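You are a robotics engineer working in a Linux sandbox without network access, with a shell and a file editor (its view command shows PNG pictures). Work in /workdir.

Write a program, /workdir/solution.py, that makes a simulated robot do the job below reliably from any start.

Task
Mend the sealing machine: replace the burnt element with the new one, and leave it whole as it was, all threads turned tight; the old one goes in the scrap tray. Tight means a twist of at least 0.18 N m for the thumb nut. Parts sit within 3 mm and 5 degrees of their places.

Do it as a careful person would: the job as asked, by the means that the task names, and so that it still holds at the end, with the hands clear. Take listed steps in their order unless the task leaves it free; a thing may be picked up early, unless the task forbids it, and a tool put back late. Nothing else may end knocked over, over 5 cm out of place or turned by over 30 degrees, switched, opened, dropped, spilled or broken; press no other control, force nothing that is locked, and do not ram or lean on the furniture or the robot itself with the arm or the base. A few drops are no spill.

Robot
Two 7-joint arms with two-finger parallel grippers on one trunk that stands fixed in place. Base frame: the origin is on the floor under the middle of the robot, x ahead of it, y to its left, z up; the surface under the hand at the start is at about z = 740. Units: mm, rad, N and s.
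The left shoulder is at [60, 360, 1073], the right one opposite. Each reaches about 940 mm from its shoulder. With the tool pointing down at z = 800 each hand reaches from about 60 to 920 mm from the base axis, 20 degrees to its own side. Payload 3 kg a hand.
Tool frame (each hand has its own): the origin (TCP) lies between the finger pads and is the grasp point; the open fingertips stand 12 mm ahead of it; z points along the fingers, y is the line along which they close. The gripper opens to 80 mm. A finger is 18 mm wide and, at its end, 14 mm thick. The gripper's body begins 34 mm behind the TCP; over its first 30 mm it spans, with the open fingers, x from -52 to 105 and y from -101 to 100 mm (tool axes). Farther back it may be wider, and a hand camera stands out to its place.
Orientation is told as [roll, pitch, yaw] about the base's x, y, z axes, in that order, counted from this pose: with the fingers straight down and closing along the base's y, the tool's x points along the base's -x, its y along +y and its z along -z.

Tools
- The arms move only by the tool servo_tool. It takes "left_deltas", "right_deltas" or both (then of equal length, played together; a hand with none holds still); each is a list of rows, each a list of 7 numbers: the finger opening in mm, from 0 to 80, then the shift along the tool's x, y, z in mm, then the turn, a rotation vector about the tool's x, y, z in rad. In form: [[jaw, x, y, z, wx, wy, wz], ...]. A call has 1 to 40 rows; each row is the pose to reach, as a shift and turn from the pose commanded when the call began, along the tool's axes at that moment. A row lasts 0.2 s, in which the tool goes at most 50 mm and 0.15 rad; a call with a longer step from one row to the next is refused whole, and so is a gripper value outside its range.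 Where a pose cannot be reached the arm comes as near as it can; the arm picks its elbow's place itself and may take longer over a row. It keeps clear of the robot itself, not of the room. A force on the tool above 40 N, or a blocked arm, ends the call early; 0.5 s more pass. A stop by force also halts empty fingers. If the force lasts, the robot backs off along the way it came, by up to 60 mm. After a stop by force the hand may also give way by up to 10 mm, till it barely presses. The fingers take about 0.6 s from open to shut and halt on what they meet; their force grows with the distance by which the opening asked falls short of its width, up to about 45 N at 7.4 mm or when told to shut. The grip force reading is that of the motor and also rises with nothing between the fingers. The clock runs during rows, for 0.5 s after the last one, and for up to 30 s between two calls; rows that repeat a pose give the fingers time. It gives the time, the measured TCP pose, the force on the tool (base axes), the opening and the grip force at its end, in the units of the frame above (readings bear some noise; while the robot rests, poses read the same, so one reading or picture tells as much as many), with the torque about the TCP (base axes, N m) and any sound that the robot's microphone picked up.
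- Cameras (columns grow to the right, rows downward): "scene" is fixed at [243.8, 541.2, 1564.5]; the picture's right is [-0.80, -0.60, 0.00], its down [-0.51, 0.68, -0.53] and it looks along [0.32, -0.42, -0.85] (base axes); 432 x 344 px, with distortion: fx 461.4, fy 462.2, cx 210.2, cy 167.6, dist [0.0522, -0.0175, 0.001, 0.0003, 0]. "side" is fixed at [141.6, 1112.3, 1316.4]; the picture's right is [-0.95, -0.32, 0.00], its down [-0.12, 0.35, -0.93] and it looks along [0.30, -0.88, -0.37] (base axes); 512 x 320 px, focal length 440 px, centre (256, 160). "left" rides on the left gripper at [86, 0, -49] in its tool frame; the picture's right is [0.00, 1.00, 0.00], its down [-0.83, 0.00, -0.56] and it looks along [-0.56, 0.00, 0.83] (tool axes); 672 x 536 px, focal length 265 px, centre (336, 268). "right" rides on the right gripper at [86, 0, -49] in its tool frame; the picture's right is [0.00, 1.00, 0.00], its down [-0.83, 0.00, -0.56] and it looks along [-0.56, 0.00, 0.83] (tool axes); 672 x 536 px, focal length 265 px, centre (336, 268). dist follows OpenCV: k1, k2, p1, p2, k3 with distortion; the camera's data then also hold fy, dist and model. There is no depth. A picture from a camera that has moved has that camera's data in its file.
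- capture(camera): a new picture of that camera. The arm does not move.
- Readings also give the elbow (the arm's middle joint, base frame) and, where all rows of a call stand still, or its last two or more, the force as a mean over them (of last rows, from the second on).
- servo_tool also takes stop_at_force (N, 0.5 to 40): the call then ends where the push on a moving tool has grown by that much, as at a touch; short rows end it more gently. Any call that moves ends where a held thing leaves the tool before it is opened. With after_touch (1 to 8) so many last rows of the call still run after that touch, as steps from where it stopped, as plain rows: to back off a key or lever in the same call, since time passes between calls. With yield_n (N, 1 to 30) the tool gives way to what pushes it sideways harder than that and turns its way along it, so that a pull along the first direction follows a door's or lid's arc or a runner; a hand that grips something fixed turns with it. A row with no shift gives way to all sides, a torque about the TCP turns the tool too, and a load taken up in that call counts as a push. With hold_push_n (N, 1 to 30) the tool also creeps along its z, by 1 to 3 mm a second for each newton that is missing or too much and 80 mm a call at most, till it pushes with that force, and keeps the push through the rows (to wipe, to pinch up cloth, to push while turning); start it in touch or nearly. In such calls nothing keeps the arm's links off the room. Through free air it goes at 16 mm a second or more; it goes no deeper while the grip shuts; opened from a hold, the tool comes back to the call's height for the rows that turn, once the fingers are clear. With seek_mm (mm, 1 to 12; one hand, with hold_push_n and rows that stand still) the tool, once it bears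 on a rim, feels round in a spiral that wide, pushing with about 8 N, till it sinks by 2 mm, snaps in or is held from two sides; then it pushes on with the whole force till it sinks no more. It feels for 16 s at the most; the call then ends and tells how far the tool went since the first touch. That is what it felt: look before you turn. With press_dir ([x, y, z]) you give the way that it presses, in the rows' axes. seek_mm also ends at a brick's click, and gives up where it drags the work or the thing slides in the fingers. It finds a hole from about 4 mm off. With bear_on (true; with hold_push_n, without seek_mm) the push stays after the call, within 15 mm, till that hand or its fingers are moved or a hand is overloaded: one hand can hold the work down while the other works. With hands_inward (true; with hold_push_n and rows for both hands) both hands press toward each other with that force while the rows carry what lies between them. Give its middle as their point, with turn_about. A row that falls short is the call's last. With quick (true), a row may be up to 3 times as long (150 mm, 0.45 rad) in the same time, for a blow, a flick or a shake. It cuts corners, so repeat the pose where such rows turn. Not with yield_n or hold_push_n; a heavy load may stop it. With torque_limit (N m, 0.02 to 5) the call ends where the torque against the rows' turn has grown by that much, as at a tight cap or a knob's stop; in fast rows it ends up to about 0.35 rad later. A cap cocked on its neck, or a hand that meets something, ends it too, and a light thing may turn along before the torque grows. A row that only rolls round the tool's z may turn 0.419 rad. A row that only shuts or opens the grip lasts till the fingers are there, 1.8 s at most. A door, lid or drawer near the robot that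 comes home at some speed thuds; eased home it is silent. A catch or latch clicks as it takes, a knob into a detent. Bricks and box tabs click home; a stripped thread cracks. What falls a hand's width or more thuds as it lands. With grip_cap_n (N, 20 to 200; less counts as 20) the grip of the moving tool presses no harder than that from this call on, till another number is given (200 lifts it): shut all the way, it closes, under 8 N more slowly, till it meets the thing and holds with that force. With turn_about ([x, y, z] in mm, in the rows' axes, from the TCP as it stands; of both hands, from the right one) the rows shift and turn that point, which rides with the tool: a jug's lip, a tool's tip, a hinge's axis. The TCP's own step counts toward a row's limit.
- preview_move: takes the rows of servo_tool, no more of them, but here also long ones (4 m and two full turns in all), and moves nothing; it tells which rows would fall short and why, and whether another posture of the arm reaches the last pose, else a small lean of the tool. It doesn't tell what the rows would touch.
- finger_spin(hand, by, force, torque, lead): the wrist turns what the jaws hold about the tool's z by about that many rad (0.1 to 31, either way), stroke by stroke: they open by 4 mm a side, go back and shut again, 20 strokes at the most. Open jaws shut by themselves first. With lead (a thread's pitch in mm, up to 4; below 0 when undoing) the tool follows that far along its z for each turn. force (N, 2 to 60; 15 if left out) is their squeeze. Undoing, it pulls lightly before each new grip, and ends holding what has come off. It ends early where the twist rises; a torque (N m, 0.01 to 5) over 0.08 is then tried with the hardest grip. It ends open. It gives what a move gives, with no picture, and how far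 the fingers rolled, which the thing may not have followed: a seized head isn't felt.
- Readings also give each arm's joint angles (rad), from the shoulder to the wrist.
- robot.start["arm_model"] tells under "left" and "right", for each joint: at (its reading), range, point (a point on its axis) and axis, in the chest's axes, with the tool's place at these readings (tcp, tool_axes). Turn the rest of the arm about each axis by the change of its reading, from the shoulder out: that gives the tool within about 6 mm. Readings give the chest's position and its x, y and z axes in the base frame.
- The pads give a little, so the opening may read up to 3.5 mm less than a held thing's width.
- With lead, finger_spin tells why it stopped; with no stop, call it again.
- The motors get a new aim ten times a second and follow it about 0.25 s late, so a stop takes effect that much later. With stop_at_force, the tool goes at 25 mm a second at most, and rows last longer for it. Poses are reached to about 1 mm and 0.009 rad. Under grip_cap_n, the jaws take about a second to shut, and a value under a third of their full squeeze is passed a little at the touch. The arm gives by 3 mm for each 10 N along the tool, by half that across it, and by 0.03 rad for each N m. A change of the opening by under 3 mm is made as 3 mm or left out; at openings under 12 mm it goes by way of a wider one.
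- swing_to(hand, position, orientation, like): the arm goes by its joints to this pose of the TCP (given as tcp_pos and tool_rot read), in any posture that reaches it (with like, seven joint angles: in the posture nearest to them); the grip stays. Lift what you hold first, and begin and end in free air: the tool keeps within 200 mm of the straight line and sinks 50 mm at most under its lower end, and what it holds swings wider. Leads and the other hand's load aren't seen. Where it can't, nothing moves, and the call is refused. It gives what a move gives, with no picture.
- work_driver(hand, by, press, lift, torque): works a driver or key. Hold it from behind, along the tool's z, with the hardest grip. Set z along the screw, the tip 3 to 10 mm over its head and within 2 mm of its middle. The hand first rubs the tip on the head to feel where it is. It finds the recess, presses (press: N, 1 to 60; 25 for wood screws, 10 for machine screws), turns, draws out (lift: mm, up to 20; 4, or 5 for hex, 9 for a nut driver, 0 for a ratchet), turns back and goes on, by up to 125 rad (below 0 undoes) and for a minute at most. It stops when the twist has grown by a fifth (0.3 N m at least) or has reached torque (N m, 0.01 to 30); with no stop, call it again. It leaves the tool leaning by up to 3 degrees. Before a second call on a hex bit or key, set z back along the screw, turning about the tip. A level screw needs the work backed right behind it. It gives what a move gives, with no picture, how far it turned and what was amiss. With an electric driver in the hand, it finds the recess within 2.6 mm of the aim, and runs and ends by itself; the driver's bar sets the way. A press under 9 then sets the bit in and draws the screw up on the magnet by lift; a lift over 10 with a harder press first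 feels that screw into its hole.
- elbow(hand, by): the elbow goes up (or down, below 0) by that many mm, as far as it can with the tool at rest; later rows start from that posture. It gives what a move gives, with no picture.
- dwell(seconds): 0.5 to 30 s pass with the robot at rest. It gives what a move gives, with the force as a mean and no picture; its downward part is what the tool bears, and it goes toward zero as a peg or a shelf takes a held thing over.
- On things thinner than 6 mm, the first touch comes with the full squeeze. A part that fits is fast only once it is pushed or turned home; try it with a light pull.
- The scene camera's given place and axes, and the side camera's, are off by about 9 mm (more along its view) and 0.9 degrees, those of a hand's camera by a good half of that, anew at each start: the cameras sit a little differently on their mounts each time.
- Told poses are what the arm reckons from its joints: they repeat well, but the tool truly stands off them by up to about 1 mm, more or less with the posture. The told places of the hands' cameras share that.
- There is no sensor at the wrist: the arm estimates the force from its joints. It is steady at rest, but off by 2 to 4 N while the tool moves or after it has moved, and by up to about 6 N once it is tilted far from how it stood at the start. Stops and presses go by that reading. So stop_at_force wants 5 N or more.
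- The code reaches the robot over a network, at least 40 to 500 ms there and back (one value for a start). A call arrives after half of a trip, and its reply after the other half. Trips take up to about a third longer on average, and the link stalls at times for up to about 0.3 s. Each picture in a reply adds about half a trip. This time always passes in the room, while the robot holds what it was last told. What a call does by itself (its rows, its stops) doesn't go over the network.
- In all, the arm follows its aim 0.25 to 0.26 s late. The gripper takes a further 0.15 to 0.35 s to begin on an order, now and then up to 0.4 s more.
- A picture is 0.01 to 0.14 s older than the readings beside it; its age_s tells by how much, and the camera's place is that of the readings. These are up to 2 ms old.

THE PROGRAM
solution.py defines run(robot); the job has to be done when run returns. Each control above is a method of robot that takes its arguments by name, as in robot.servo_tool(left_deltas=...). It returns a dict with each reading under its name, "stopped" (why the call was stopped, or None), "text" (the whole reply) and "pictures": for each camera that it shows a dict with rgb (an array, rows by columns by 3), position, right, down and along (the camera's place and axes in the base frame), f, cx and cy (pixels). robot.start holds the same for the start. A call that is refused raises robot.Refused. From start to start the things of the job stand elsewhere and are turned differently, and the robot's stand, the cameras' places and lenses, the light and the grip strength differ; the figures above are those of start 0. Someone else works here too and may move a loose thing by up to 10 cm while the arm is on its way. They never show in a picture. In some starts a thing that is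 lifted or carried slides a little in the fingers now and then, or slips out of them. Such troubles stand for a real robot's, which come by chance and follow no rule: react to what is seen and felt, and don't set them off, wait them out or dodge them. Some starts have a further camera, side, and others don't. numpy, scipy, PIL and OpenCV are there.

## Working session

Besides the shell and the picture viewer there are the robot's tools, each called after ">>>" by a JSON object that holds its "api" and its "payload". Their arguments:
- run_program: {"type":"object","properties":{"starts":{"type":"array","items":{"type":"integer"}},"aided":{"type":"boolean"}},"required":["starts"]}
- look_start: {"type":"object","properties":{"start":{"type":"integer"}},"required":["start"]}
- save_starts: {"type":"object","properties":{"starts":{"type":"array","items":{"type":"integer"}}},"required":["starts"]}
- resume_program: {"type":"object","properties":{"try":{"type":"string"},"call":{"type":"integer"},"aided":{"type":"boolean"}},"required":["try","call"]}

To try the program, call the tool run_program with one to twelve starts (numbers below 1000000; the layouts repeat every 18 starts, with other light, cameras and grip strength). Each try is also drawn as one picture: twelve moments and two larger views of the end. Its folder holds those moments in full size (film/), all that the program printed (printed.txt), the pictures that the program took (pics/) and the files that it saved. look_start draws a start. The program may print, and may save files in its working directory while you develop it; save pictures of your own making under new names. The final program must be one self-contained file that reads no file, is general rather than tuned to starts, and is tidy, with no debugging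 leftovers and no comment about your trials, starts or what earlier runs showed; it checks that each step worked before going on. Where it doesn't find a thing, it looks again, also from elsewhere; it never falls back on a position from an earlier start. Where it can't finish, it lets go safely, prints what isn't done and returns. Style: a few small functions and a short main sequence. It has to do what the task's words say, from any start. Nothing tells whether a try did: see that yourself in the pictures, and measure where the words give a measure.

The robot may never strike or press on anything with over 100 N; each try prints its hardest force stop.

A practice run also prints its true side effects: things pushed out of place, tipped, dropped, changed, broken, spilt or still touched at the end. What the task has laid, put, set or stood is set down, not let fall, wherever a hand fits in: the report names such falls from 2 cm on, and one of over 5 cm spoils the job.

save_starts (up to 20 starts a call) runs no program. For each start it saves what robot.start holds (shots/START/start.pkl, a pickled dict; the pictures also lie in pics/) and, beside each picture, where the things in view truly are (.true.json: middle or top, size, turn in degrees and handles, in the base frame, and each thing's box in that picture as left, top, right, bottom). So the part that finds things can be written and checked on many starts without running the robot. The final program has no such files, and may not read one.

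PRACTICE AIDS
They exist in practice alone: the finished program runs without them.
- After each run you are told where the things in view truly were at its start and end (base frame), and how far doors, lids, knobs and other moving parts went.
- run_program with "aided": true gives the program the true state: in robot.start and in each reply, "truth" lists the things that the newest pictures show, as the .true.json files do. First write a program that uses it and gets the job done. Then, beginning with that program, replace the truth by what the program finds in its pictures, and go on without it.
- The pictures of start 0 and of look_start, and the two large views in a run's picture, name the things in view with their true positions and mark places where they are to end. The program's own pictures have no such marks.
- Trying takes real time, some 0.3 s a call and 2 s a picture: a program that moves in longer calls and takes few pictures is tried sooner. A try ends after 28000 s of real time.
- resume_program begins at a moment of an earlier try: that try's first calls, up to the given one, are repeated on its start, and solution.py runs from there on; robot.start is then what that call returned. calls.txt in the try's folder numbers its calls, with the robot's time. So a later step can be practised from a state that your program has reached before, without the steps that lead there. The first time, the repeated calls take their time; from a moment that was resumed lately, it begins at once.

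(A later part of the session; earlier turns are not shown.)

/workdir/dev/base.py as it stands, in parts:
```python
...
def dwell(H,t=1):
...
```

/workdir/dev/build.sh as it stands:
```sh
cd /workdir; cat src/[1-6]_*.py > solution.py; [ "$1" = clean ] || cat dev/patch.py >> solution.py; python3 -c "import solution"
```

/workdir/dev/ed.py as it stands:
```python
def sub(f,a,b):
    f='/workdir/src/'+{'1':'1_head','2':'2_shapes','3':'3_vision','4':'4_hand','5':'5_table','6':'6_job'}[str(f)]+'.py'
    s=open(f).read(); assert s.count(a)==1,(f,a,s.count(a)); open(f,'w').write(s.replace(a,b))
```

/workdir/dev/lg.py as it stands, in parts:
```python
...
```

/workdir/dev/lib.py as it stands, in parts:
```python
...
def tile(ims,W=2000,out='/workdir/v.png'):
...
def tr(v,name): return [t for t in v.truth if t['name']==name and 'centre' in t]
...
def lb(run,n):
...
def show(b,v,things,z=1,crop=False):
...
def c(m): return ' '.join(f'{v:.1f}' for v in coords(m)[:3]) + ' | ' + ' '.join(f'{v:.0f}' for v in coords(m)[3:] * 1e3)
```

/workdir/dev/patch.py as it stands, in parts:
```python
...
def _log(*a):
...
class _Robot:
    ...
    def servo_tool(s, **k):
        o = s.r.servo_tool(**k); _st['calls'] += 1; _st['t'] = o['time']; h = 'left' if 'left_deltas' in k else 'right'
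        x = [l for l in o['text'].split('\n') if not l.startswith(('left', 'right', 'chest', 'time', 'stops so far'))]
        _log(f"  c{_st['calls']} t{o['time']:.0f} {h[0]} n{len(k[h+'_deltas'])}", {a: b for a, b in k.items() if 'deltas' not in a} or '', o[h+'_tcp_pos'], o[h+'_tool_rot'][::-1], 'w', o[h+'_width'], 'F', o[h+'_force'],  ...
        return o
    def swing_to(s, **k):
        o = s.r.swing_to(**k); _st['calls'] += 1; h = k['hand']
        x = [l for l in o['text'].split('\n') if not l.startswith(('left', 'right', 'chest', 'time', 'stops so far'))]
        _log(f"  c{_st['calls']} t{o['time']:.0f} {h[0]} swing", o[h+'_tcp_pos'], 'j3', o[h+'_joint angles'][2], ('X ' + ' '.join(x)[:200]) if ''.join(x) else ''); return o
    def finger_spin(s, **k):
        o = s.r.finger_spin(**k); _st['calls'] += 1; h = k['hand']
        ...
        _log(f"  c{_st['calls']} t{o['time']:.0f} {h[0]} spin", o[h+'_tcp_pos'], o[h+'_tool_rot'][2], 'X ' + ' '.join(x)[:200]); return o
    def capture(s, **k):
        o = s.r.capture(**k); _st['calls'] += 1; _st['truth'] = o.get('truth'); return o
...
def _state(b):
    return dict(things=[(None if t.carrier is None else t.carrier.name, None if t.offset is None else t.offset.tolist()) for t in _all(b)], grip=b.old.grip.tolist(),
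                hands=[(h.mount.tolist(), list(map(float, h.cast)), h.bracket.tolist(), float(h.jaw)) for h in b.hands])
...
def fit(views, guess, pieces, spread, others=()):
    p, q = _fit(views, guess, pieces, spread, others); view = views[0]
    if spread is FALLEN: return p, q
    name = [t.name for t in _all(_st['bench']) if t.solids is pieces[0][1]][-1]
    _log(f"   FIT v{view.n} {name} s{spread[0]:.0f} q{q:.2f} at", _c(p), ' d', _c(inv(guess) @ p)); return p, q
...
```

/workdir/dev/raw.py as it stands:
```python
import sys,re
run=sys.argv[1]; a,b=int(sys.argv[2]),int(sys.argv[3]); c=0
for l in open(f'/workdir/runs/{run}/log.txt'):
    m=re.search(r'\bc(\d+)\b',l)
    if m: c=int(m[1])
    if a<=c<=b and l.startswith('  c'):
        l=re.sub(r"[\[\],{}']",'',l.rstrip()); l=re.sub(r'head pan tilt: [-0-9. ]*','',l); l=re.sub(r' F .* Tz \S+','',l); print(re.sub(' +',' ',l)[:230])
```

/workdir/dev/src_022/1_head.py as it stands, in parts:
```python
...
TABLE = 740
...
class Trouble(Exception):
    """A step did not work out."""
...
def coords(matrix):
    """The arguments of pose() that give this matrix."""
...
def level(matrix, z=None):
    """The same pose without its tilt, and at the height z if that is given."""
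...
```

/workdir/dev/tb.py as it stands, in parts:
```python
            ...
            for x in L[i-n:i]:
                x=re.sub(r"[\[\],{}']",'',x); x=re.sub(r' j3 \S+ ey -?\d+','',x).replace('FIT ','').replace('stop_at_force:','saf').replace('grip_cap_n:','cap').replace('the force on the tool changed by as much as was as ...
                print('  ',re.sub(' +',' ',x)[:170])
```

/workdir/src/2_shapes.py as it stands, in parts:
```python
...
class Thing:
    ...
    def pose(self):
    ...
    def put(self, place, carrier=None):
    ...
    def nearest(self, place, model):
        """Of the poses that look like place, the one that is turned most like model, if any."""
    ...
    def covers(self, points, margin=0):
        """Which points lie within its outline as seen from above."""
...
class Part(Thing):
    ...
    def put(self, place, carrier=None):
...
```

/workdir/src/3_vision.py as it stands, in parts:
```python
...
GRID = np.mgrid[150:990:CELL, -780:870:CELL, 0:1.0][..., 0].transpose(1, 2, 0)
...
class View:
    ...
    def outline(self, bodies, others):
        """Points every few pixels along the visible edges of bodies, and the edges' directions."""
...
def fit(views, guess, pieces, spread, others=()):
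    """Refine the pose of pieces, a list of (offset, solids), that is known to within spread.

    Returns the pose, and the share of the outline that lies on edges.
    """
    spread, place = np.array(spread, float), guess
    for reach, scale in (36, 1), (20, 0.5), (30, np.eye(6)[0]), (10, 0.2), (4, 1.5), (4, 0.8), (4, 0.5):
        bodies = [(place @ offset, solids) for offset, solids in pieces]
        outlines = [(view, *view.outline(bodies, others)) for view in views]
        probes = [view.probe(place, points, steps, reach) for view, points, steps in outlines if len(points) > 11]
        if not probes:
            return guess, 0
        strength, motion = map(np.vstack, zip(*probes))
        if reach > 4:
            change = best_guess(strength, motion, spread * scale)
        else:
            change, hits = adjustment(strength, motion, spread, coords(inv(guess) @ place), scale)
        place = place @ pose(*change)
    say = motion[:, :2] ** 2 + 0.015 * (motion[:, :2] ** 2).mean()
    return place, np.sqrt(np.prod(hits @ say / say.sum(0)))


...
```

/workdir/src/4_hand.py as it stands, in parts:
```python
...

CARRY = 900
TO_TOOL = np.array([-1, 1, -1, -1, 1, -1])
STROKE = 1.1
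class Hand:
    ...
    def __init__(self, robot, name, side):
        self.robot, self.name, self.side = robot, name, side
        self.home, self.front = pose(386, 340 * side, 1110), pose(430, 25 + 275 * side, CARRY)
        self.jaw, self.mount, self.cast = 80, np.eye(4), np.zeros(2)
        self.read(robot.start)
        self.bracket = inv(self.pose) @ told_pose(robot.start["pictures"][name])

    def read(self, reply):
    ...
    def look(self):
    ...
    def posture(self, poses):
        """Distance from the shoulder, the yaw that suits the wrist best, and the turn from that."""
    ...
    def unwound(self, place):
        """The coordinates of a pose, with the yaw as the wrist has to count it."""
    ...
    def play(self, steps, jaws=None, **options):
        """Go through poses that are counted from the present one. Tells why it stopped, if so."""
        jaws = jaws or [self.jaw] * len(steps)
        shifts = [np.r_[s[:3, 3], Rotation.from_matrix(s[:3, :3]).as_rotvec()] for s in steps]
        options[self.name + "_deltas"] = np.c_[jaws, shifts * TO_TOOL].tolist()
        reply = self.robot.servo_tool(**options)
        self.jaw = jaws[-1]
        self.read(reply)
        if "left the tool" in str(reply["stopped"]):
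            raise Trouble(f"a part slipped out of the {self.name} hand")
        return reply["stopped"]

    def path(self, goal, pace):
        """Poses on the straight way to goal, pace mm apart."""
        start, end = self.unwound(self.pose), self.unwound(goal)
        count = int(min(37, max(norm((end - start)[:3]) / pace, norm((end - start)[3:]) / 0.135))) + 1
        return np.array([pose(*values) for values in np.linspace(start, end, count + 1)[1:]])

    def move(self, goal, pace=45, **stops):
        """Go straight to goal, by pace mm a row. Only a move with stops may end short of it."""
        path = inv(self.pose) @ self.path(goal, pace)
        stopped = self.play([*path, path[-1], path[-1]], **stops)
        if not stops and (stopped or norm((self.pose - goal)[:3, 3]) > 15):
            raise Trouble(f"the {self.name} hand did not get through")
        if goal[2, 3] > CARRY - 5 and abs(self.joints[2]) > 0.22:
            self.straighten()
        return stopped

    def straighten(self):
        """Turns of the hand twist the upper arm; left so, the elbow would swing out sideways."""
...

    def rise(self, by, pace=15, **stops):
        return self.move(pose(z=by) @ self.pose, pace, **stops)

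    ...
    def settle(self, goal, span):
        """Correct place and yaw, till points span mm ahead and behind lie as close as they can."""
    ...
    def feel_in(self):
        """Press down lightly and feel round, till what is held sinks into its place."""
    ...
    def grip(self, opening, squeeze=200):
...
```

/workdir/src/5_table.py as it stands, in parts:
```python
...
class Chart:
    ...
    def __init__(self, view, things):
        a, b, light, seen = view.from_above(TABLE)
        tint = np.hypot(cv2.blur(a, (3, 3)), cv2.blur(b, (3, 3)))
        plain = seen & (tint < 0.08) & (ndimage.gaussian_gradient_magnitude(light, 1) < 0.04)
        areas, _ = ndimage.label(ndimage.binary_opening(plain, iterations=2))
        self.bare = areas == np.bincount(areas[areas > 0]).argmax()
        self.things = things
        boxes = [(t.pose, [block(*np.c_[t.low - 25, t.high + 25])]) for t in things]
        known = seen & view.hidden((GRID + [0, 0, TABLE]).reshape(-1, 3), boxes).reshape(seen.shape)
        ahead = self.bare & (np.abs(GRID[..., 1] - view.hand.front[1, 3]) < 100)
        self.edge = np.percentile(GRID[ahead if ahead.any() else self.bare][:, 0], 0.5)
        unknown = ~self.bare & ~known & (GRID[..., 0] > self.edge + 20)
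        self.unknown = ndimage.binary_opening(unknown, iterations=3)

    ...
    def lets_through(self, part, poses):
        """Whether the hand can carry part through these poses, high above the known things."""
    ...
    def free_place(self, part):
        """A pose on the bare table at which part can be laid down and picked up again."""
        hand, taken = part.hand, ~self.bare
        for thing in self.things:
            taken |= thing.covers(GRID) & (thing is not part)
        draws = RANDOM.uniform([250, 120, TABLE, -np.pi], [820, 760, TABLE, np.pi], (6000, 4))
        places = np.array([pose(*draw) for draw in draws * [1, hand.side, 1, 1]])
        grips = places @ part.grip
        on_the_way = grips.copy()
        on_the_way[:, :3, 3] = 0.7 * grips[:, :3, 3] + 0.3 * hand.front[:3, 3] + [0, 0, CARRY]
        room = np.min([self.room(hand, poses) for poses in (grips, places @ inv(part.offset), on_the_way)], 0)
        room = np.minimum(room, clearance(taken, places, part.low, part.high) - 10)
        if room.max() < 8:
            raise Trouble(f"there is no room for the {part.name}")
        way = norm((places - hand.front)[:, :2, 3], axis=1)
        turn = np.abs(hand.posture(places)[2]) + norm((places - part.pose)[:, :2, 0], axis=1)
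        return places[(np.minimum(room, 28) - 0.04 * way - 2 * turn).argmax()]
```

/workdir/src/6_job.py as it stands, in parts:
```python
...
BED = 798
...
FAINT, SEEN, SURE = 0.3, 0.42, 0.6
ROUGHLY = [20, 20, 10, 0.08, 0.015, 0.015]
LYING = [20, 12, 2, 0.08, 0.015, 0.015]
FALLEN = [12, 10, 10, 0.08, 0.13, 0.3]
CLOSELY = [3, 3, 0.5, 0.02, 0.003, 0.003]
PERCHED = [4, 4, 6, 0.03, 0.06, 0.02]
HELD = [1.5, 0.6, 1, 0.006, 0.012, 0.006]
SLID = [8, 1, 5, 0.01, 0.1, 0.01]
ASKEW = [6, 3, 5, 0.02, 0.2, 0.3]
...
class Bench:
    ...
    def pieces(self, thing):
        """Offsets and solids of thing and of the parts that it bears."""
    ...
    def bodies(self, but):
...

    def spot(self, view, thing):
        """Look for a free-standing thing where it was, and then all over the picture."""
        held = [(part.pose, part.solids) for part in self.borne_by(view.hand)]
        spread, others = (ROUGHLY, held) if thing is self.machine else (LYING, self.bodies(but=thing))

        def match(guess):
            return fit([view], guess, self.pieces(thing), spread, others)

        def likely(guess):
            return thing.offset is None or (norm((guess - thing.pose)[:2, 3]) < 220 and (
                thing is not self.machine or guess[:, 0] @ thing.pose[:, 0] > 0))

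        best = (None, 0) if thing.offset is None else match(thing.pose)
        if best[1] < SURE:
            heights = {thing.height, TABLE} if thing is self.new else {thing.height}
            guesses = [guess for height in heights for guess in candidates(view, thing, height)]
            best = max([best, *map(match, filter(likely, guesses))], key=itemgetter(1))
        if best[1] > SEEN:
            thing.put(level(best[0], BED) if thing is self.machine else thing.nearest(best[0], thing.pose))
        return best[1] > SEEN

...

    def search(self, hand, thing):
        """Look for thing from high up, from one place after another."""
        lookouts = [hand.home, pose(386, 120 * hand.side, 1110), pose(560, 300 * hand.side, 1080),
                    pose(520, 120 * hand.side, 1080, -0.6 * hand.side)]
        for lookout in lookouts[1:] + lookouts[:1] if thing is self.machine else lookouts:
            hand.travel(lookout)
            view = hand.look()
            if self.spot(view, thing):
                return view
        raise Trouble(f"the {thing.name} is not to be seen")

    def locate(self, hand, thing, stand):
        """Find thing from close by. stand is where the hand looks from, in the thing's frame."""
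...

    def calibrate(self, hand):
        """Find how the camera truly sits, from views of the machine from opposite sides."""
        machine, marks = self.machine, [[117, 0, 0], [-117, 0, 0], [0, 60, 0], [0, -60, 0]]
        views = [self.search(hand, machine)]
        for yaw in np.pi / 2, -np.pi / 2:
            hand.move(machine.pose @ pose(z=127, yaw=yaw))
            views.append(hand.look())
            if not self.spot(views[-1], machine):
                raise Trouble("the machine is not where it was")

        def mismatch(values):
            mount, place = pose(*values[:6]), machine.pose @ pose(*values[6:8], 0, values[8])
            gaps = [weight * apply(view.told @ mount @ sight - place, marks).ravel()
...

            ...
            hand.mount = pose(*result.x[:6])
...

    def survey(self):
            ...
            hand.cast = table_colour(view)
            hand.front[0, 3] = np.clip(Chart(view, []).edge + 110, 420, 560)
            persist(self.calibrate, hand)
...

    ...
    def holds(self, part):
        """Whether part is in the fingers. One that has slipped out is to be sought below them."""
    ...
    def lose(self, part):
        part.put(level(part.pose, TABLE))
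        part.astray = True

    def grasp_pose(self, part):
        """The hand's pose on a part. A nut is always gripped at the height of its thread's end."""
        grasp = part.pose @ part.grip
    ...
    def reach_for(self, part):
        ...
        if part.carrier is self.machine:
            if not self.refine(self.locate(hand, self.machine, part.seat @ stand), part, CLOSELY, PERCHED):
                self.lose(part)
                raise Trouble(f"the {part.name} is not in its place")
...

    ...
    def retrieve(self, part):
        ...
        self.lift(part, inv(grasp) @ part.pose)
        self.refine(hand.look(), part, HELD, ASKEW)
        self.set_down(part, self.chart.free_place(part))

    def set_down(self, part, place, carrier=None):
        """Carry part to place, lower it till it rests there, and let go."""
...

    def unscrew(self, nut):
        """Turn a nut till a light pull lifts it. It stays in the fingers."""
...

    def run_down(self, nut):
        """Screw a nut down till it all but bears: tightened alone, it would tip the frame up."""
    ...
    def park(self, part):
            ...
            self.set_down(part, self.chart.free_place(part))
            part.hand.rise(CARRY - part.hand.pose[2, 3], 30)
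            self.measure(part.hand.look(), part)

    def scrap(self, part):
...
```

```bash
cd /workdir && for r in runs/022_* runs/023_*; do echo "$r: $(awk '/^== (park|scrap|refit|tighten)/{s=$2" "$3" "$4} /seek_mm/{printf "%s; ", s}' $r/log.txt)"; done; python3 dev/lg.py 023_start9 f 191 250 | grep -v "head pan tilt: [0-9. -]*$" | grep -v "q0.[0-3]" | sed 's/head pan tilt: [0-9. -]*//; s/the force on the tool changed by as much as was asked/touch/; s/; the comm.*//' | cut -c1-150
cat > /tmp/t.py <<'EOF'
import sys,re,glob; sys.path.insert(0,'/workdir/dev')
from lib import *
ims=[]
for n in (34,35,36):
    b,v=lb('023_start9',n); print(n,c(v.hand.pose),tr(v,'clamp frame')); ims.append(show(b,v,[b.frame]))
tile(ims,2100)
EOF
python3 /tmp/t.py
```

```text
runs/022_start0: 
runs/022_start1: refit thumb nut; 
runs/022_start2: refit new element; 
runs/022_start3: 
runs/022_start5: refit thumb nut; refit press arm; 
runs/022_start6: refit thumb nut; refit press arm; refit press arm; 
runs/022_start7: refit thumb nut; refit press arm; 
runs/022_start8: 
runs/023_start0: refit thumb nut; refit press arm; refit press arm; refit press arm; refit press arm; 
runs/023_start10: refit thumb nut; 
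runs/023_start11: 
runs/023_start12: refit thumb nut; refit press arm; 
runs/023_start4: refit thumb nut; refit thumb nut; 
runs/023_start9: refit thumb nut; refit press arm; 
 v30 thumb nut s3 q0.64 at 557.0 304.9 740.0 | -678 0 0  d -0.1 -0.5 0.0 | -0 0 0
 v30 thumb nut s4 q0.69 at 556.3 304.8 741.2 | -678 -2 0  d -0.6 -1.0 1.2 | -0 -2 0
 -> park None 557.0 304.9 740.0 | -678 0 0
== park clamp frame c191 t548 cpu79
== take clamp frame c195 t554 cpu79
 v32 machine s20 q0.72 at 359.4 40.4 798.2 | -1579 2 13  d 0.2 -0.1 0.2 | 1 2 13
 v32 machine s3 q0.85 at 359.6 40.6 798.1 | -1580 0 -0  d -0.1 0.2 0.1 | -1 0 -0
 v32 clamp frame s3 q0.81 at 359.0 40.2 800.3 | -1581 1 -0  d 0.3 -0.6 0.3 | -1 1 -0
 v32 clamp frame s4 q0.82 at 358.9 40.2 801.8 | -1582 -6 -0  d 0.4 -0.7 1.8 | -2 -6 -0
 v33 clamp frame s3 q0.72 at 359.0 40.4 800.5 | -1582 -1 -0  d -0.2 -0.0 0.2 | -1 -2 -0
 v33 clamp frame s4 q0.80 at 358.9 40.3 800.8 | -1582 -7 -13  d -0.1 -0.0 0.5 | -1 -8 -13
 -> take left 27.8 0.0 -13.7 | 0 0 -0
== set_down clamp frame c212 t582 cpu81
 v34 clamp frame s8 q0.61 at 820.6 353.2 766.8 | -1099 -195 -3  d 2.1 1.3 -0.3 | 2 -191 -4
  c219 t599 l n32 saf 6 805.6 377.6 779.7 -1.106 0.194 0.005 w 47.7 F -1.9 2.1 0.9 Tz -0.06 j3 -0.202 X stopped in row 5 (left hand): the force on the
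!! TROUBLE set_down the clamp frame does not go down
 -> set_down left 29.9 1.3 -14.0 | 2 -191 -4
!! TROUBLE park the clamp frame does not go down
 -> park left 29.9 1.3 -14.0 | 2 -191 -4
== park clamp frame c220 t601 cpu82
== set_down clamp frame c220 t601 cpu82
 v35 clamp frame s8 q0.48 at 335.5 568.2 766.5 | -1589 -135 -6  d 2.5 -0.4 -0.5 | -5 -136 -2
!! TROUBLE set_down the clamp frame does not go down
 -> set_down left 32.4 0.9 -14.1 | -3 -327 -5
!! TROUBLE park the clamp frame does not go down
 -> park left 32.4 0.9 -14.1 | -3 -327 -5
== park clamp frame c234 t633 cpu83
== set_down clamp frame c234 t633 cpu83
 v36 clamp frame s2 q0.41 at 341.8 566.8 768.6 | -1247 19 1  d -2.0 -1.0 1.2 | 3 20 1
 v36 clamp frame s8 q0.61 at 342.7 566.4 773.3 | -1251 -1 1  d -1.2 -0.3 5.8 | -1 -0 0
  c245 t656 l n30 saf 6 334.8 588.8 754.6 -1.245 0.332 0.005 w 47.7 F 0.1 0.2 1.1 Tz 0.24 j3 -0.049 X stopped in row 27 (left hand): the force on the 
 -> set_down None 343.6 565.3 740.0 | -1252 0 0
34 805.9 379.4 780.7 | -1101 -4 1 [{'name': 'clamp frame', 'centre': [818.0, 355.0, 778.0], 'size': [266.0, 48.0, 10.0], 'yaw': -64.0, 'tilt': 14, 'foot_top_z': [741.0, 815.0]}]
35 335.1 597.3 786.5 | -1587 191 -1 [{'name': 'clamp frame', 'centre': [334.0, 572.0, 783.0], 'size': [266.0, 48.0, 10.0], 'yaw': -91.0, 'tilt': 14, 'foot_top_z': [747.0, 820.0]}]
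36 334.0 589.8 791.2 | -1245 326 6 [{'name': 'clamp frame', 'centre': [341.0, 566.0, 783.0], 'size': [266.0, 48.0, 10.0], 'yaw': -72.0, 'tilt': 2, 'foot_top_z': [774.0, 792.0]}]
```

View /workdir/v.png

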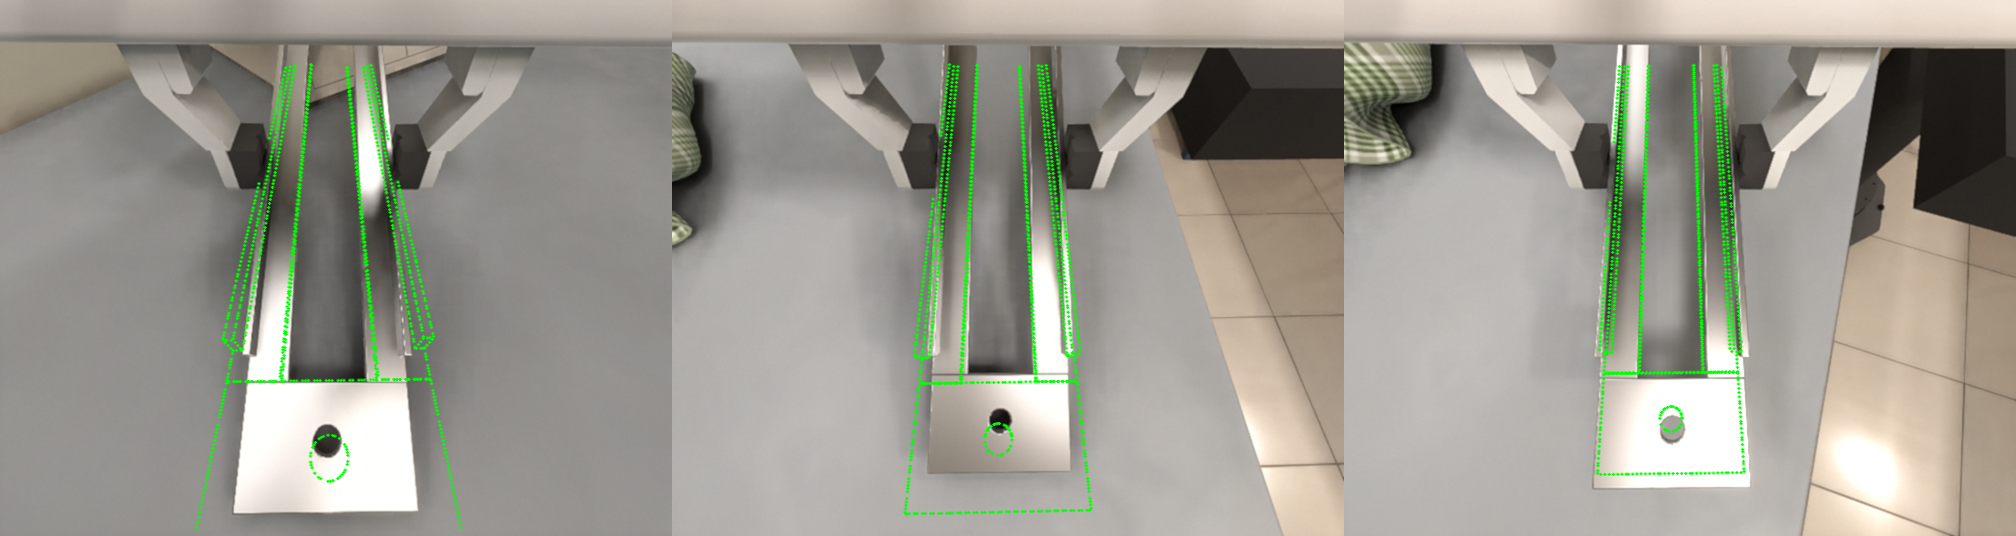

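```bash
cd /workdir && python3 dev/lg.py 023_start10 f 526 552 | grep -v "machine" | cut -c1-120 | head -40
cat > /tmp/t.py <<'EOF'
import sys,re,glob; sys.path.insert(0,'/workdir/dev')
from lib import *
ims=[]
for n in (86,87,88):
    b,v=lb('023_start10',n); print(n,c(v.hand.pose),tr(v,'press arm')); ims.append(show(b,v,[b.arm]))
tile(ims,2100)
EOF
python3 /tmp/t.py
```

```text
== take press arm c533 t1431 cpu58
 v86 press arm s20 q0.22 at 634.0 -446.9 739.3 | 333 -6 -1  d -0.0 -3.4 -0.0 | -32 -0 0
 v87 press arm s20 q0.39 at 614.2 -471.2 739.3 | 359 -7 -0  d -27.1 -19.0 0.2 | -6 -1 1
 v87 press arm s20 q0.33 at 551.9 -274.3 740.1 | 310 0 -1  d 7.8 7.8 0.1 | 10 0 -1
 v87 press arm s20 q0.35 at 518.6 -284.8 740.1 | -2836 1 1  d 0.4 -7.6 0.1 | 5 1 1
 v88 press arm s20 q0.45 at 609.3 -463.9 739.4 | 383 -6 -0  d -29.2 -10.5 0.3 | 18 0 1
 v88 press arm s20 q0.54 at 623.2 -239.9 739.8 | 299 1 -1  d 37.8 15.6 -0.2 | -1 1 -1
 v88 press arm s20 q0.45 at 512.7 -274.4 739.8 | -2838 1 1  d 51.3 -15.4 -0.2 | 4 1 1
 v89 press arm s20 q0.27 at 625.2 -245.6 739.8 | 301 1 -0  d 0.3 -6.0 0.0 | 2 0 0
 v89 press arm s20 q0.56 at 640.3 5.5 740.1 | -1762 -2 -0  d -25.1 -13.7 0.1 | 29 -2 -0
 v89 press arm s20 q0.06 at 646.8 -56.2 740.0 | 1383 -1 0  d -29.7 -5.5 -0.0 | 33 -1 0
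 v89 press arm s20 q0.04 at 634.7 -47.3 740.0 | -1821 -0 0  d -3.0 -8.2 0.0 | -30 -0 0
 v90 press arm s20 q0.00 at 640.3 5.5 740.1 | -1762 -2 -0  d 0.0 0.0 0.0 | 0 0 -0
 v90 press arm s20 q0.52 at 652.8 -28.3 740.3 | 1479 3 0  d -10.4 -10.5 0.3 | 29 3 0
 v90 press arm s20 q0.12 at 651.5 -57.5 740.0 | -1636 -0 -1  d 12.8 12.7 0.0 | 55 -0 -1
 v90 press arm s20 q0.59 at 646.7 18.4 739.9 | 1369 -1 0  d 5.5 -1.5 -0.1 | -31 -1 0
 v90 press arm s20 q0.00 at 639.7 -13.2 740.0 | -1742 0 0  d 0.0 0.0 0.0 | -0 0 0
 v90 press arm s20 q0.00 at 650.3 43.2 740.0 | 1400 0 0  d 0.0 0.0 0.0 | -0 0 0
 v90 press arm s20 q0.85 at 642.4 5.0 740.2 | -1755 -1 -0  d 12.2 -1.3 0.2 | -14 -1 -0
 v90 press arm s3 q0.81 at 642.4 5.0 740.2 | -1755 -1 -0  d 0.1 -0.0 0.0 | -0 -0 -0
 v90 press arm s4 q0.85 at 642.4 5.0 740.2 | -1755 -1 -0  d 0.0 -0.0 0.0 | -0 -0 -0
86 628.3 -445.4 899.5 | 367 -2 -4 [{'name': 'press arm', 'centre': [599.0, -484.0, 760.0], 'size': [330.0, 60.0, 46.0], 'yaw': -161.0, 'tilt': 178, 'foot_top_z': [730.0, 789.0]}]
87 386.8 -339.3 1110.2 | -2 8 -3 [{'name': 'press arm', 'centre': [599.0, -484.0, 760.0], 'size': [330.0, 60.0, 46.0], 'yaw': -161.0, 'tilt': 178, 'foot_top_z': [730.0, 789.0]}]
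88 385.6 -119.1 1109.9 | -2 -1 -1 [{'name': 'press arm', 'centre': [599.0, -484.0, 760.0], 'size': [330.0, 60.0, 46.0], 'yaw': -161.0, 'tilt': 178, 'foot_top_z': [730.0, 789.0]}]
```

View /workdir/v.png

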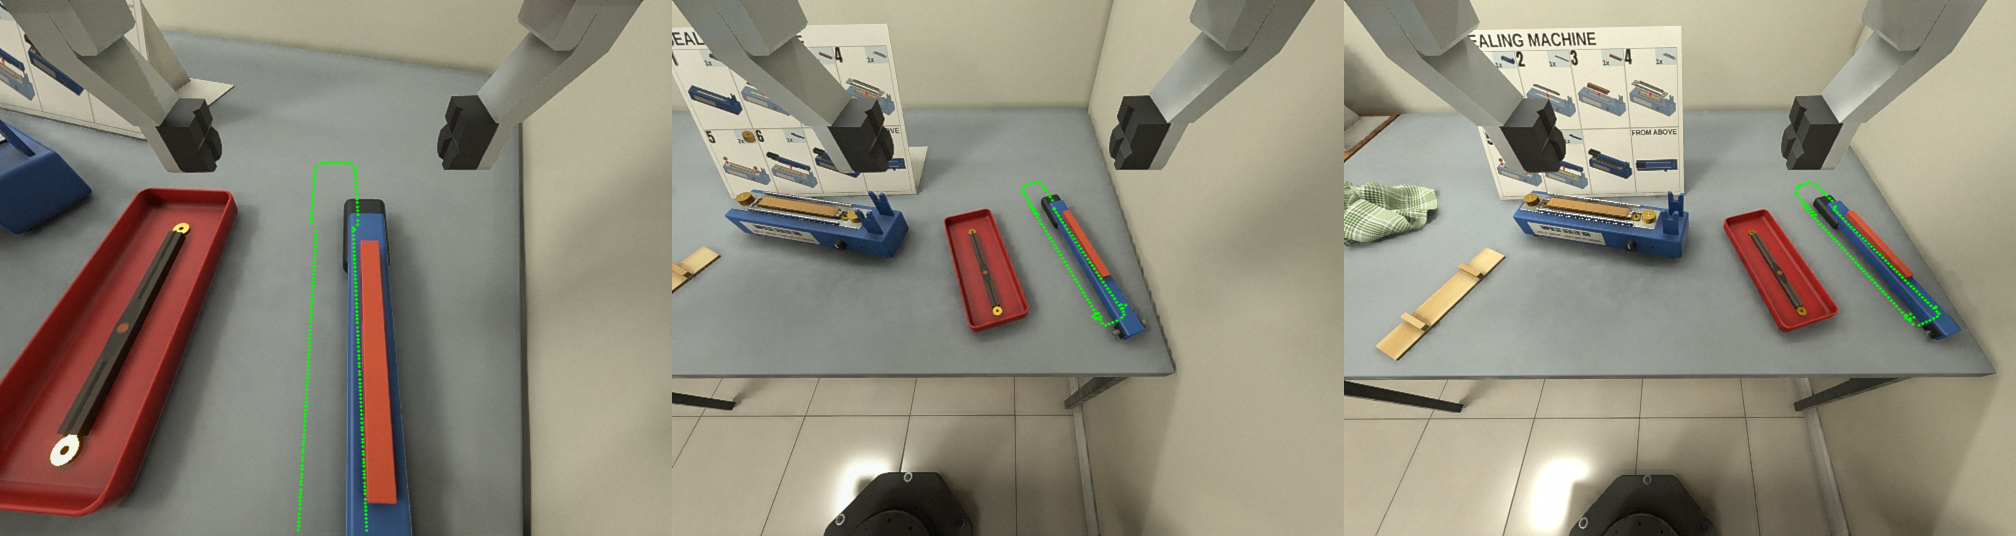

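```bash
cd /workdir && python3 dev/raw.py 023_start10 522 533 | cut -c1-200
cat > /tmp/t.py <<'EOF'
import sys,re,glob; sys.path.insert(0,'/workdir/dev')
from lib import *
ims=[]
for n in (82,83,84):
    b,v=lb('023_start10',n); print(n,c(v.hand.pose),tr(v,'press arm')); ims.append(show(b,v,[b.arm]))
tile(ims,2100)
EOF
python3 /tmp/t.py
```

```text
 c522 t1411 r n3 627.7 -445.2 880.5 0.368 0.003 0.002 w 52.0 j3 -0.065 ey -381
 c523 t1413 r n5 627.8 -446.4 821.6 0.368 0.003 0.002 w 52.0 j3 -0.082 ey -381
 c524 t1415 r n14 stop_at_force: 8 628.3 -445.9 797.0 0.366 0.002 -0.004 w 52.0 j3 -0.077 ey -382 X stopped in row 7 (right hand): the force on the tool changed by as much as was asked; the commanded 
 c526 t1418 r n9 627.7 -445.9 900.7 0.366 0.002 -0.002 w 52.0 j3 -0.094 ey -378
 c527 t1420 r n8 509.6 -249.6 900.1 0.363 -0.003 0.0 w 52.0 j3 0.054 ey -338
 c528 t1423 r n8 385.8 -340.2 1109.0 0.002 -0.003 -0.002 w 52.0 j3 -0.003 ey -370
 c529 t1424 r n2 grip_cap_n: 200 385.8 -340.2 1109.1 0.002 -0.003 -0.002 w 80.1 j3 -0.003 ey -370
 c531 t1428 r n13 508.9 -249.6 900.0 1.368 0.0 0.005 w 80.1 j3 -0.117 ey -335
 c532 t1431 r n10 672.9 47.3 901.0 1.367 0.0 -0.002 w 80.1 j3 -0.007 ey -205
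82 627.5 -445.4 899.0 | 358 -5 2 [{'name': 'press arm', 'centre': [620.0, -449.0, 763.0], 'size': [330.0, 60.0, 46.0], 'yaw': -159.0, 'tilt': 0, 'foot_top_z': [740.0, 786.0]}]
83 628.2 -445.8 796.8 | 366 2 -2 [{'name': 'press arm', 'centre': [599.0, -484.0, 760.0], 'size': [330.0, 60.0, 46.0], 'yaw': -161.0, 'tilt': 178, 'foot_top_z': [730.0, 789.0]}]
84 385.7 -340.2 1108.7 | 2 -4 -2 [{'name': 'press arm', 'centre': [599.0, -484.0, 760.0], 'size': [330.0, 60.0, 46.0], 'yaw': -161.0, 'tilt': 178, 'foot_top_z': [730.0, 789.0]}]
```

View /workdir/v.png

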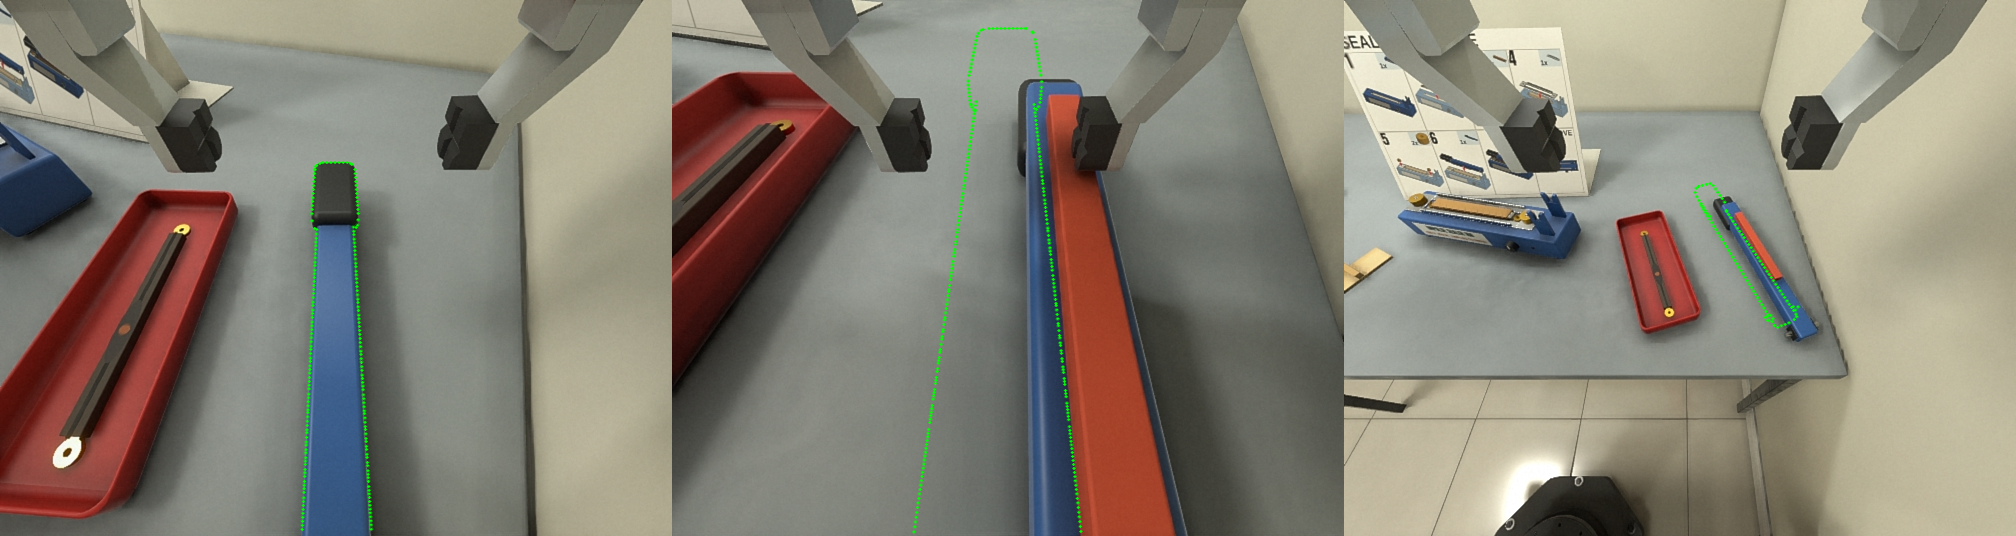

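```bash
cd /workdir && cat > /tmp/e.py <<'EOF'
import sys; sys.path.insert(0,'dev')
from ed import sub
# --- hand
sub(4,'''        if "left the tool" in str(reply["stopped"]):
            raise''','''        if "left the tool" in str(reply["stopped"]):
            self.read(self.robot.dwell(seconds=1))
            raise''')
a=open('src/4_hand.py').read()
i=a.index('            self.straighten()'); j=a.index('    def rise')
a=a[:i]+'''            self.swing(self.pose)
        return stopped

    def swing(self, goal):
        """Go to goal by the joints and with the elbow upright, if the arm can.

        On straight ways the elbow drifts out sideways, most of all close to the trunk.
        """
        (_, easy, turn), values = self.posture(goal), coords(goal).tolist()
        like = self.joints * [0, 1, 0, 1, 0, 1, 0]
        like[[0, 6]] = np.array([-easy, turn]) * self.side - np.pi / 4
        try:
            self.read(self.robot.swing_to(hand=self.name, position=values[:3],
                                          orientation=values[:2:-1], like=like.tolist()))
        except self.robot.Refused:
            return False
        return True

'''+a[j:]
open('src/4_hand.py','w').write(a)
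sub(4,'''        start, end = self.unwound(self.pose), self.unwound(goal)
        if norm((end - start)[:2]) > 160 or abs(end[3] - start[3]) > 0.7:
            for values in start, end:
                if values[2] < 1000:
                    self.move(self.front @ pose(yaw=values[3]))
        self.move(goal)
''','''        start, end = self.unwound(self.pose), self.unwound(goal)
        far = norm((end - start)[:2]) > 160 or abs(end[3] - start[3]) > 0.7
        detour = [pose(*self.front, *values[3:]) for values in (start, end) if far and values[2] < HIGH]
        for place in *detour, goal:
            if max(self.pose[2, 3], place[2, 3]) < HIGH or not self.swing(place):
                self.move(place)
''')
sub(4,'CARRY = 900\n','CARRY, HIGH = 900, 1000\n')
sub(4,'pose(430, 25 + 275 * side, CARRY)','np.array([430, 25 + 275 * side, CARRY])')
sub(5,'view.hand.front[1, 3]','view.hand.front[1]')
sub(5,'0.3 * hand.front[:3, 3]','0.3 * hand.front')
sub(5,'way = norm((places - hand.front)[:, :2, 3], axis=1)','way = norm(places[:, :2, 3] - hand.front[:2], axis=1)')
sub(6,'hand.front[0, 3] =','hand.front[0] =')
# --- vision
sub(3,'''    return place, np.sqrt(np.prod(hits @ say / say.sum(0)))''','''    in_sight = len(hits) / sum(len(view.outline(bodies, [])[0]) for view in views)
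    return place, np.sqrt(np.prod(hits @ say / say.sum(0))) * min(1, 2.5 * in_sight)''')
# --- job
a=open('src/6_job.py').read()
i=a.index('    def spot(self'); j=a.index('    def search')
a=a[:i]+'''    def match(self, views, thing, guess, spread):
        return fit(views, guess, self.pieces(thing)[:1], spread, self.bodies(but=thing))

    def spot(self, view, thing):
        """Look for a free-standing thing where it was, and then all over the picture."""
        def match(guess):
            if thing is not self.machine:
                return self.match([view], thing, guess, LYING)
            return fit([view], guess, self.pieces(thing), ROUGHLY)

        def likely(guess):
            return thing.offset is None or (norm((guess - thing.pose)[:2, 3]) < 220 and (
                thing is not self.machine or guess[:, 0] @ thing.pose[:, 0] > 0))

        best = (None, 0) if thing.offset is None else self.match([view], thing, thing.pose, CLOSELY)
        if best[1] < SURE:
            heights = {thing.height, TABLE} if thing is self.new else {thing.height}
            guesses = [guess for height in heights for guess in candidates(view, thing, height)]
            guesses += [thing.pose] * (thing.offset is not None)
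            best = max([best, *map(match, filter(likely, guesses))], key=itemgetter(1))
        if best[1] > SEEN:
            thing.put(level(best[0], BED) if thing is self.machine else thing.nearest(best[0], thing.pose))
        return best[1] > SEEN

    def spot_fallen(self, views, part):
        """Look for a part that may lie on other things, or lean on them, or have rolled over."""
        middle = pose(z=part.high[2] / 2)
        leans = [(0, 0), (0.22, 0), (-0.22, 0), (0, 0.8), (0, -0.8)] + [(0, np.pi)] * (part is self.arm)
        guesses = [guess @ middle @ pose(0, 0, 0, 0, *lean) @ inv(middle)
                   for view, height in product(views, (TABLE, TABLE + 22, TABLE + 44, BED + 9))
                   for guess in candidates(view, part, height, 2) for lean in leans
                   if norm((guess - part.pose)[:2, 3]) < 260]
        matches = [self.match(views, part, guess, FALLEN) for guess in [part.pose, *guesses]]
        place, quality = max(matches, key=itemgetter(1))
        if quality > SEEN:
            part.put(self.match(views, part, place, CLOSELY)[0])
        return quality > SEEN

    def refine(self, view, thing, spread, wider=None, guesses=()):
        """Measure a thing's pose. Other guesses, with a wider spread, have to fit clearly better."""
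        place, quality = self.match([view], thing, thing.pose, spread)
        for rival, merit in (self.match([view], thing, guess, wider) for guess in guesses):
            if merit - 0.1 > quality:
                place, quality = rival, merit - 0.1
        if thing is self.machine and quality > FAINT:
            thing.put(level(place, BED))
        elif quality > SEEN:
            thing.put(place, thing.carrier)
        else:
            return False
        return True

    def measure(self, view, thing):
        if not self.refine(view, thing, CLOSELY, PERCHED, [thing.pose] * (thing is not self.machine)):
            raise Trouble(f"the {thing.name} is not where it was")

    def inspect(self, part, spread):
        """Measure how part lies in the fingers: it may have slid or swung in them."""
        view = part.hand.look()
        swings = [part.hand.pose @ pose(pitch=0.15 * k) @ part.offset for k in range(-3, 4)]
        self.refine(view, part, HELD, spread, swings)

'''+a[j:]
i=a.index('    def set_down'); j=a.index('    def unscrew')
a=a[:i]+'''    def hold_pose(self, part, place):
        """The hand's pose that brings part to place. Past some lean, the table has to level it."""
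        *position, pitch, roll = coords(place @ inv(part.offset))
        return pose(*position, np.clip(pitch, -0.2, 0.55), np.clip(roll, -0.54, 0.54))

    def bring(self, part, place, carrier):
        """Carry part to just above place."""
        hand, above = part.hand, self.hold_pose(part, place)
        above[2, 3] = CARRY
        (hand.move if self.chart.lets_through(part, hand.path(above, 30)) else hand.travel)(above)
        for height in part.entry + 8, part.entry + 2:
            self.inspect(part, SLID)
            if carrier and norm(coords(part.offset)[4:]) > 0.11:
                raise Trouble(f"the {part.name} has swung in the fingers")
            if hand.move(pose(z=height) @ self.hold_pose(part, place), 5, stop_at_force=10):
                self.chart.bare &= ~part.covers(GRID, 20)
                raise Trouble(f"something is in the way of the {part.name}")

    def lower(self, part, place):
        """Lower part till it touches. Tells how far from the height of place it then is."""
        hand, goal = part.hand, self.hold_pose(part, place)
        hand.settle(goal, part.high[0])
        hand.rise((goal - hand.pose)[2, 3] - 8, 1, stop_at_force=6)
        return abs(hand.pose - goal)[2, 3]

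    def insert(self, part, place):
        """Lower part into its seat. Where it catches, feel for the way in."""
        hand, gap = part.hand, self.lower(part, place)
        if part is self.arm:
            for shift in 1.8, -1.8, 3.6, -3.6:
                if gap > 2.5:
                    hand.rise(8, 4)
                    gap = self.lower(part, place @ pose(shift))
        elif gap > 2.5:
            hand.feel_in()
        return abs(part.pose - place)[2, 3] < 2.6

    def set_down(self, part, place, carrier=None):
        """Carry part to place, lower it till it rests there, and let go."""
        hand = part.hand
        self.bring(part, place, carrier)
        rests = self.insert(part, place) if carrier else self.lower(part, place) < 6.5
        if not self.holds(part) or not rests:
            hand.rise(part.entry, 4)
            raise Trouble(f"the {part.name} does not go down")
        hand.grip(hand.width + 10, part.squeeze)
        part.put(place, carrier)
        if part in self.nuts and carrier:
            self.run_down(part)
        hand.move(hand.pose @ pose(z=30), 10)

'''+a[j:]
open('src/6_job.py','w').write(a)
sub(6,'''            if not self.refine(self.locate(hand, self.machine, part.seat @ stand), part, CLOSELY, PERCHED):
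''','''            view = self.locate(hand, self.machine, part.seat @ stand)
            if not self.refine(view, part, CLOSELY, PERCHED, [part.pose]):
''')
sub(6,'self.refine(hand.look(), part, HELD, ASKEW)','self.inspect(part, ASKEW)')
sub(6,'''            part.hand.rise(CARRY - part.hand.pose[2, 3], 30)
            self.measure(part.hand.look(), part)
''','''            self.find(part, part.grip)
''')
sub(6,'''            part.astray = True
            self.locate(hand, part, stand)
            part.astray = False
''','''            self.find(part, stand)
''')
sub(6,'''    def calibrate(self''','''    def find(self, part, stand):
        """Find a loose part. Unless it is seen to lie upright, it counts as astray."""
        part.astray = True
        self.locate(part.hand, part, stand)
        part.astray = False

    def calibrate(self''')
s=open('dev/patch.py').read()
s=s.replace("    def capture(s, **k):","    def dwell(s, **k): _st['calls'] += 1; return s.r.dwell(**k)\n    def capture(s, **k):")
s=s.replace("if not l.startswith(('left', 'right', 'chest', 'time', 'stops so far'))","if not l.startswith(('left', 'right', 'chest', 'time', 'stops so far', 'head pan'))")
s=s.replace("""'j3', o[h+'_joint angles'][2], ('X ' + ' '.join(x)[:200]) if ''.join(x) else ''); return o""","""'j3', o[h+'_joint angles'][2], 'ey', round(o[h+'_elbow'][1]), ('X ' + ' '.join(x)[:200]) if ''.join(x) else ''); return o""")
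s=s.replace("o = s.r.swing_to(**k); _st['calls'] += 1; h = k['hand']","h = k['hand']\n        try: o = s.r.swing_to(**k)\n        except s.Refused as e: _log('!! REFUSED swing', k, e); raise\n        _st['calls'] += 1")
s=s.replace("    if spread is FALLEN: return p, q\n","    if spread is FALLEN or (spread is SLID or spread is ASKEW) and q < .6: return p, q\n")
s=s.replace("grip=b.old.grip.tolist(),","grip=b.old.grip.tolist(), astray=[p.astray for p in b.parts], front=[h.front.tolist() for h in b.hands],")
open('dev/patch.py','w').write(s)
EOF
python3 /tmp/e.py && sh dev/build.sh && cat > /tmp/t.py <<'EOF'
import sys,re,glob,time; sys.path.insert(0,'/workdir/dev')
from lib import *
for n in (34,35,36):
    b,v=lb('023_start9',n); b.frame.offset=pose(27.8,0,-13.7); v.hand.look=lambda:v; t=time.time(); b.inspect(b.frame,SLID); print(n,c(b.frame.offset),c(b.frame.pose),tr(v,'clamp frame')[0]['tilt'],b.match([v],b.frame,b.frame.pose,HELD)[1],time.time()-t)
for n in (87,88,89,90):
    b,v=lb('023_start10',n); r=b.spot(v,b.arm); print(n,r,c(b.arm.pose))
b,v=lb('023_start10',90); print(b.match([v],b.arm,pose(642.4,5,740.2,-1.755),CLOSELY)[1])
for n in (83,85,87):
    b,v=lb('023_start0',n); r=b.spot(v,b.machine); print(n,r,c(b.machine.pose),b.match([v],b.machine,b.machine.pose,CLOSELY)[1])
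EOF
python3 /tmp/t.py
```

```text
34 28.3 -0.6 -7.3 | -14 -248 8 818.2 353.9 773.5 | -1115 -253 9 14 0.7446055700228057 3.0445876121520996
35 27.8 -0.4 -3.3 | -11 -424 7 334.3 570.7 778.0 | -1597 -233 4 14 0.8111111126578753 2.955300807952881
36 28.0 -0.4 -4.7 | -11 -358 3 341.6 565.9 777.8 | -1258 -33 6 2 0.8248473849486346 2.517873525619507
87 False 632.8 -443.7 739.3 | 365 -6 -1
88 True 623.2 -240.0 739.8 | 299 1 -1
89 True 623.7 -252.5 738.3 | 303 -4 1
90 True 640.5 5.4 740.1 | -1772 -2 0
0.46998324278061326
83 True 571.9 32.6 798.0 | -2036 0 0 0.8738452815213373
85 True 572.2 33.1 798.0 | -2037 0 0 0.8686458011534913
87 True 572.1 33.1 798.0 | -2036 0 0 0.8739237455443034
```

```bash
cd /workdir && cat > /tmp/e.py <<'EOF'
import sys; sys.path.insert(0,'dev')
from ed import sub
a=open('src/6_job.py').read()
i=a.index('    def spot(self'); j=a.index('    def spot_fallen')
a=a[:i]+'''    def likely(self, thing, place):
        """Whether a free-standing thing can have got to place."""
        if thing.offset is None:
            return True
        if thing is self.machine:
            return place[:, 0] @ thing.pose[:, 0] > 0
        return norm((place - thing.pose)[:2, 3]) < 220 and not any(
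            other.covers(place[:3, 3]) for other in (self.machine, self.tray) if other is not thing)

    def spot(self, view, thing):
        """Look for a free-standing thing where it was, and then all over the picture."""
        matches = [] if thing.offset is None else [self.match([view], thing, thing.pose, CLOSELY)]
        if not matches or matches[0][1] < SURE:
            heights = {thing.height, TABLE} if thing is self.new else {thing.height}
            guesses = [guess for height in heights for guess in candidates(view, thing, height)]
            matches += [fit([view], guess, self.pieces(thing), ROUGHLY) if thing is self.machine
                        else self.match([view], thing, guess, LYING)
                        for guess in guesses + [place for place, _ in matches]]
        for place, quality in sorted(matches, key=itemgetter(1), reverse=True):
            if quality > SEEN and self.likely(thing, place):
                thing.put(level(place, BED) if thing is self.machine else thing.nearest(place, thing.pose))
                return True
        return False

'''+a[j:]
open('src/6_job.py','w').write(a)
EOF
python3 /tmp/e.py && sh dev/build.sh && python3 /tmp/t.py | tail -8
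```

```text
87 False 632.8 -443.7 739.3 | 365 -6 -1
88 True 609.5 -464.2 739.4 | 381 -6 -0
89 False 623.2 -239.9 739.8 | 299 1 -1
90 False 640.3 5.5 740.1 | -1762 -2 -0
0.4682842391214358
83 True 571.9 32.6 798.0 | -2036 0 0 0.8726460337029042
85 True 572.2 33.1 798.0 | -2037 0 0 0.868563948810662
87 True 572.1 33.1 798.0 | -2036 0 0 0.8739199268079916
```

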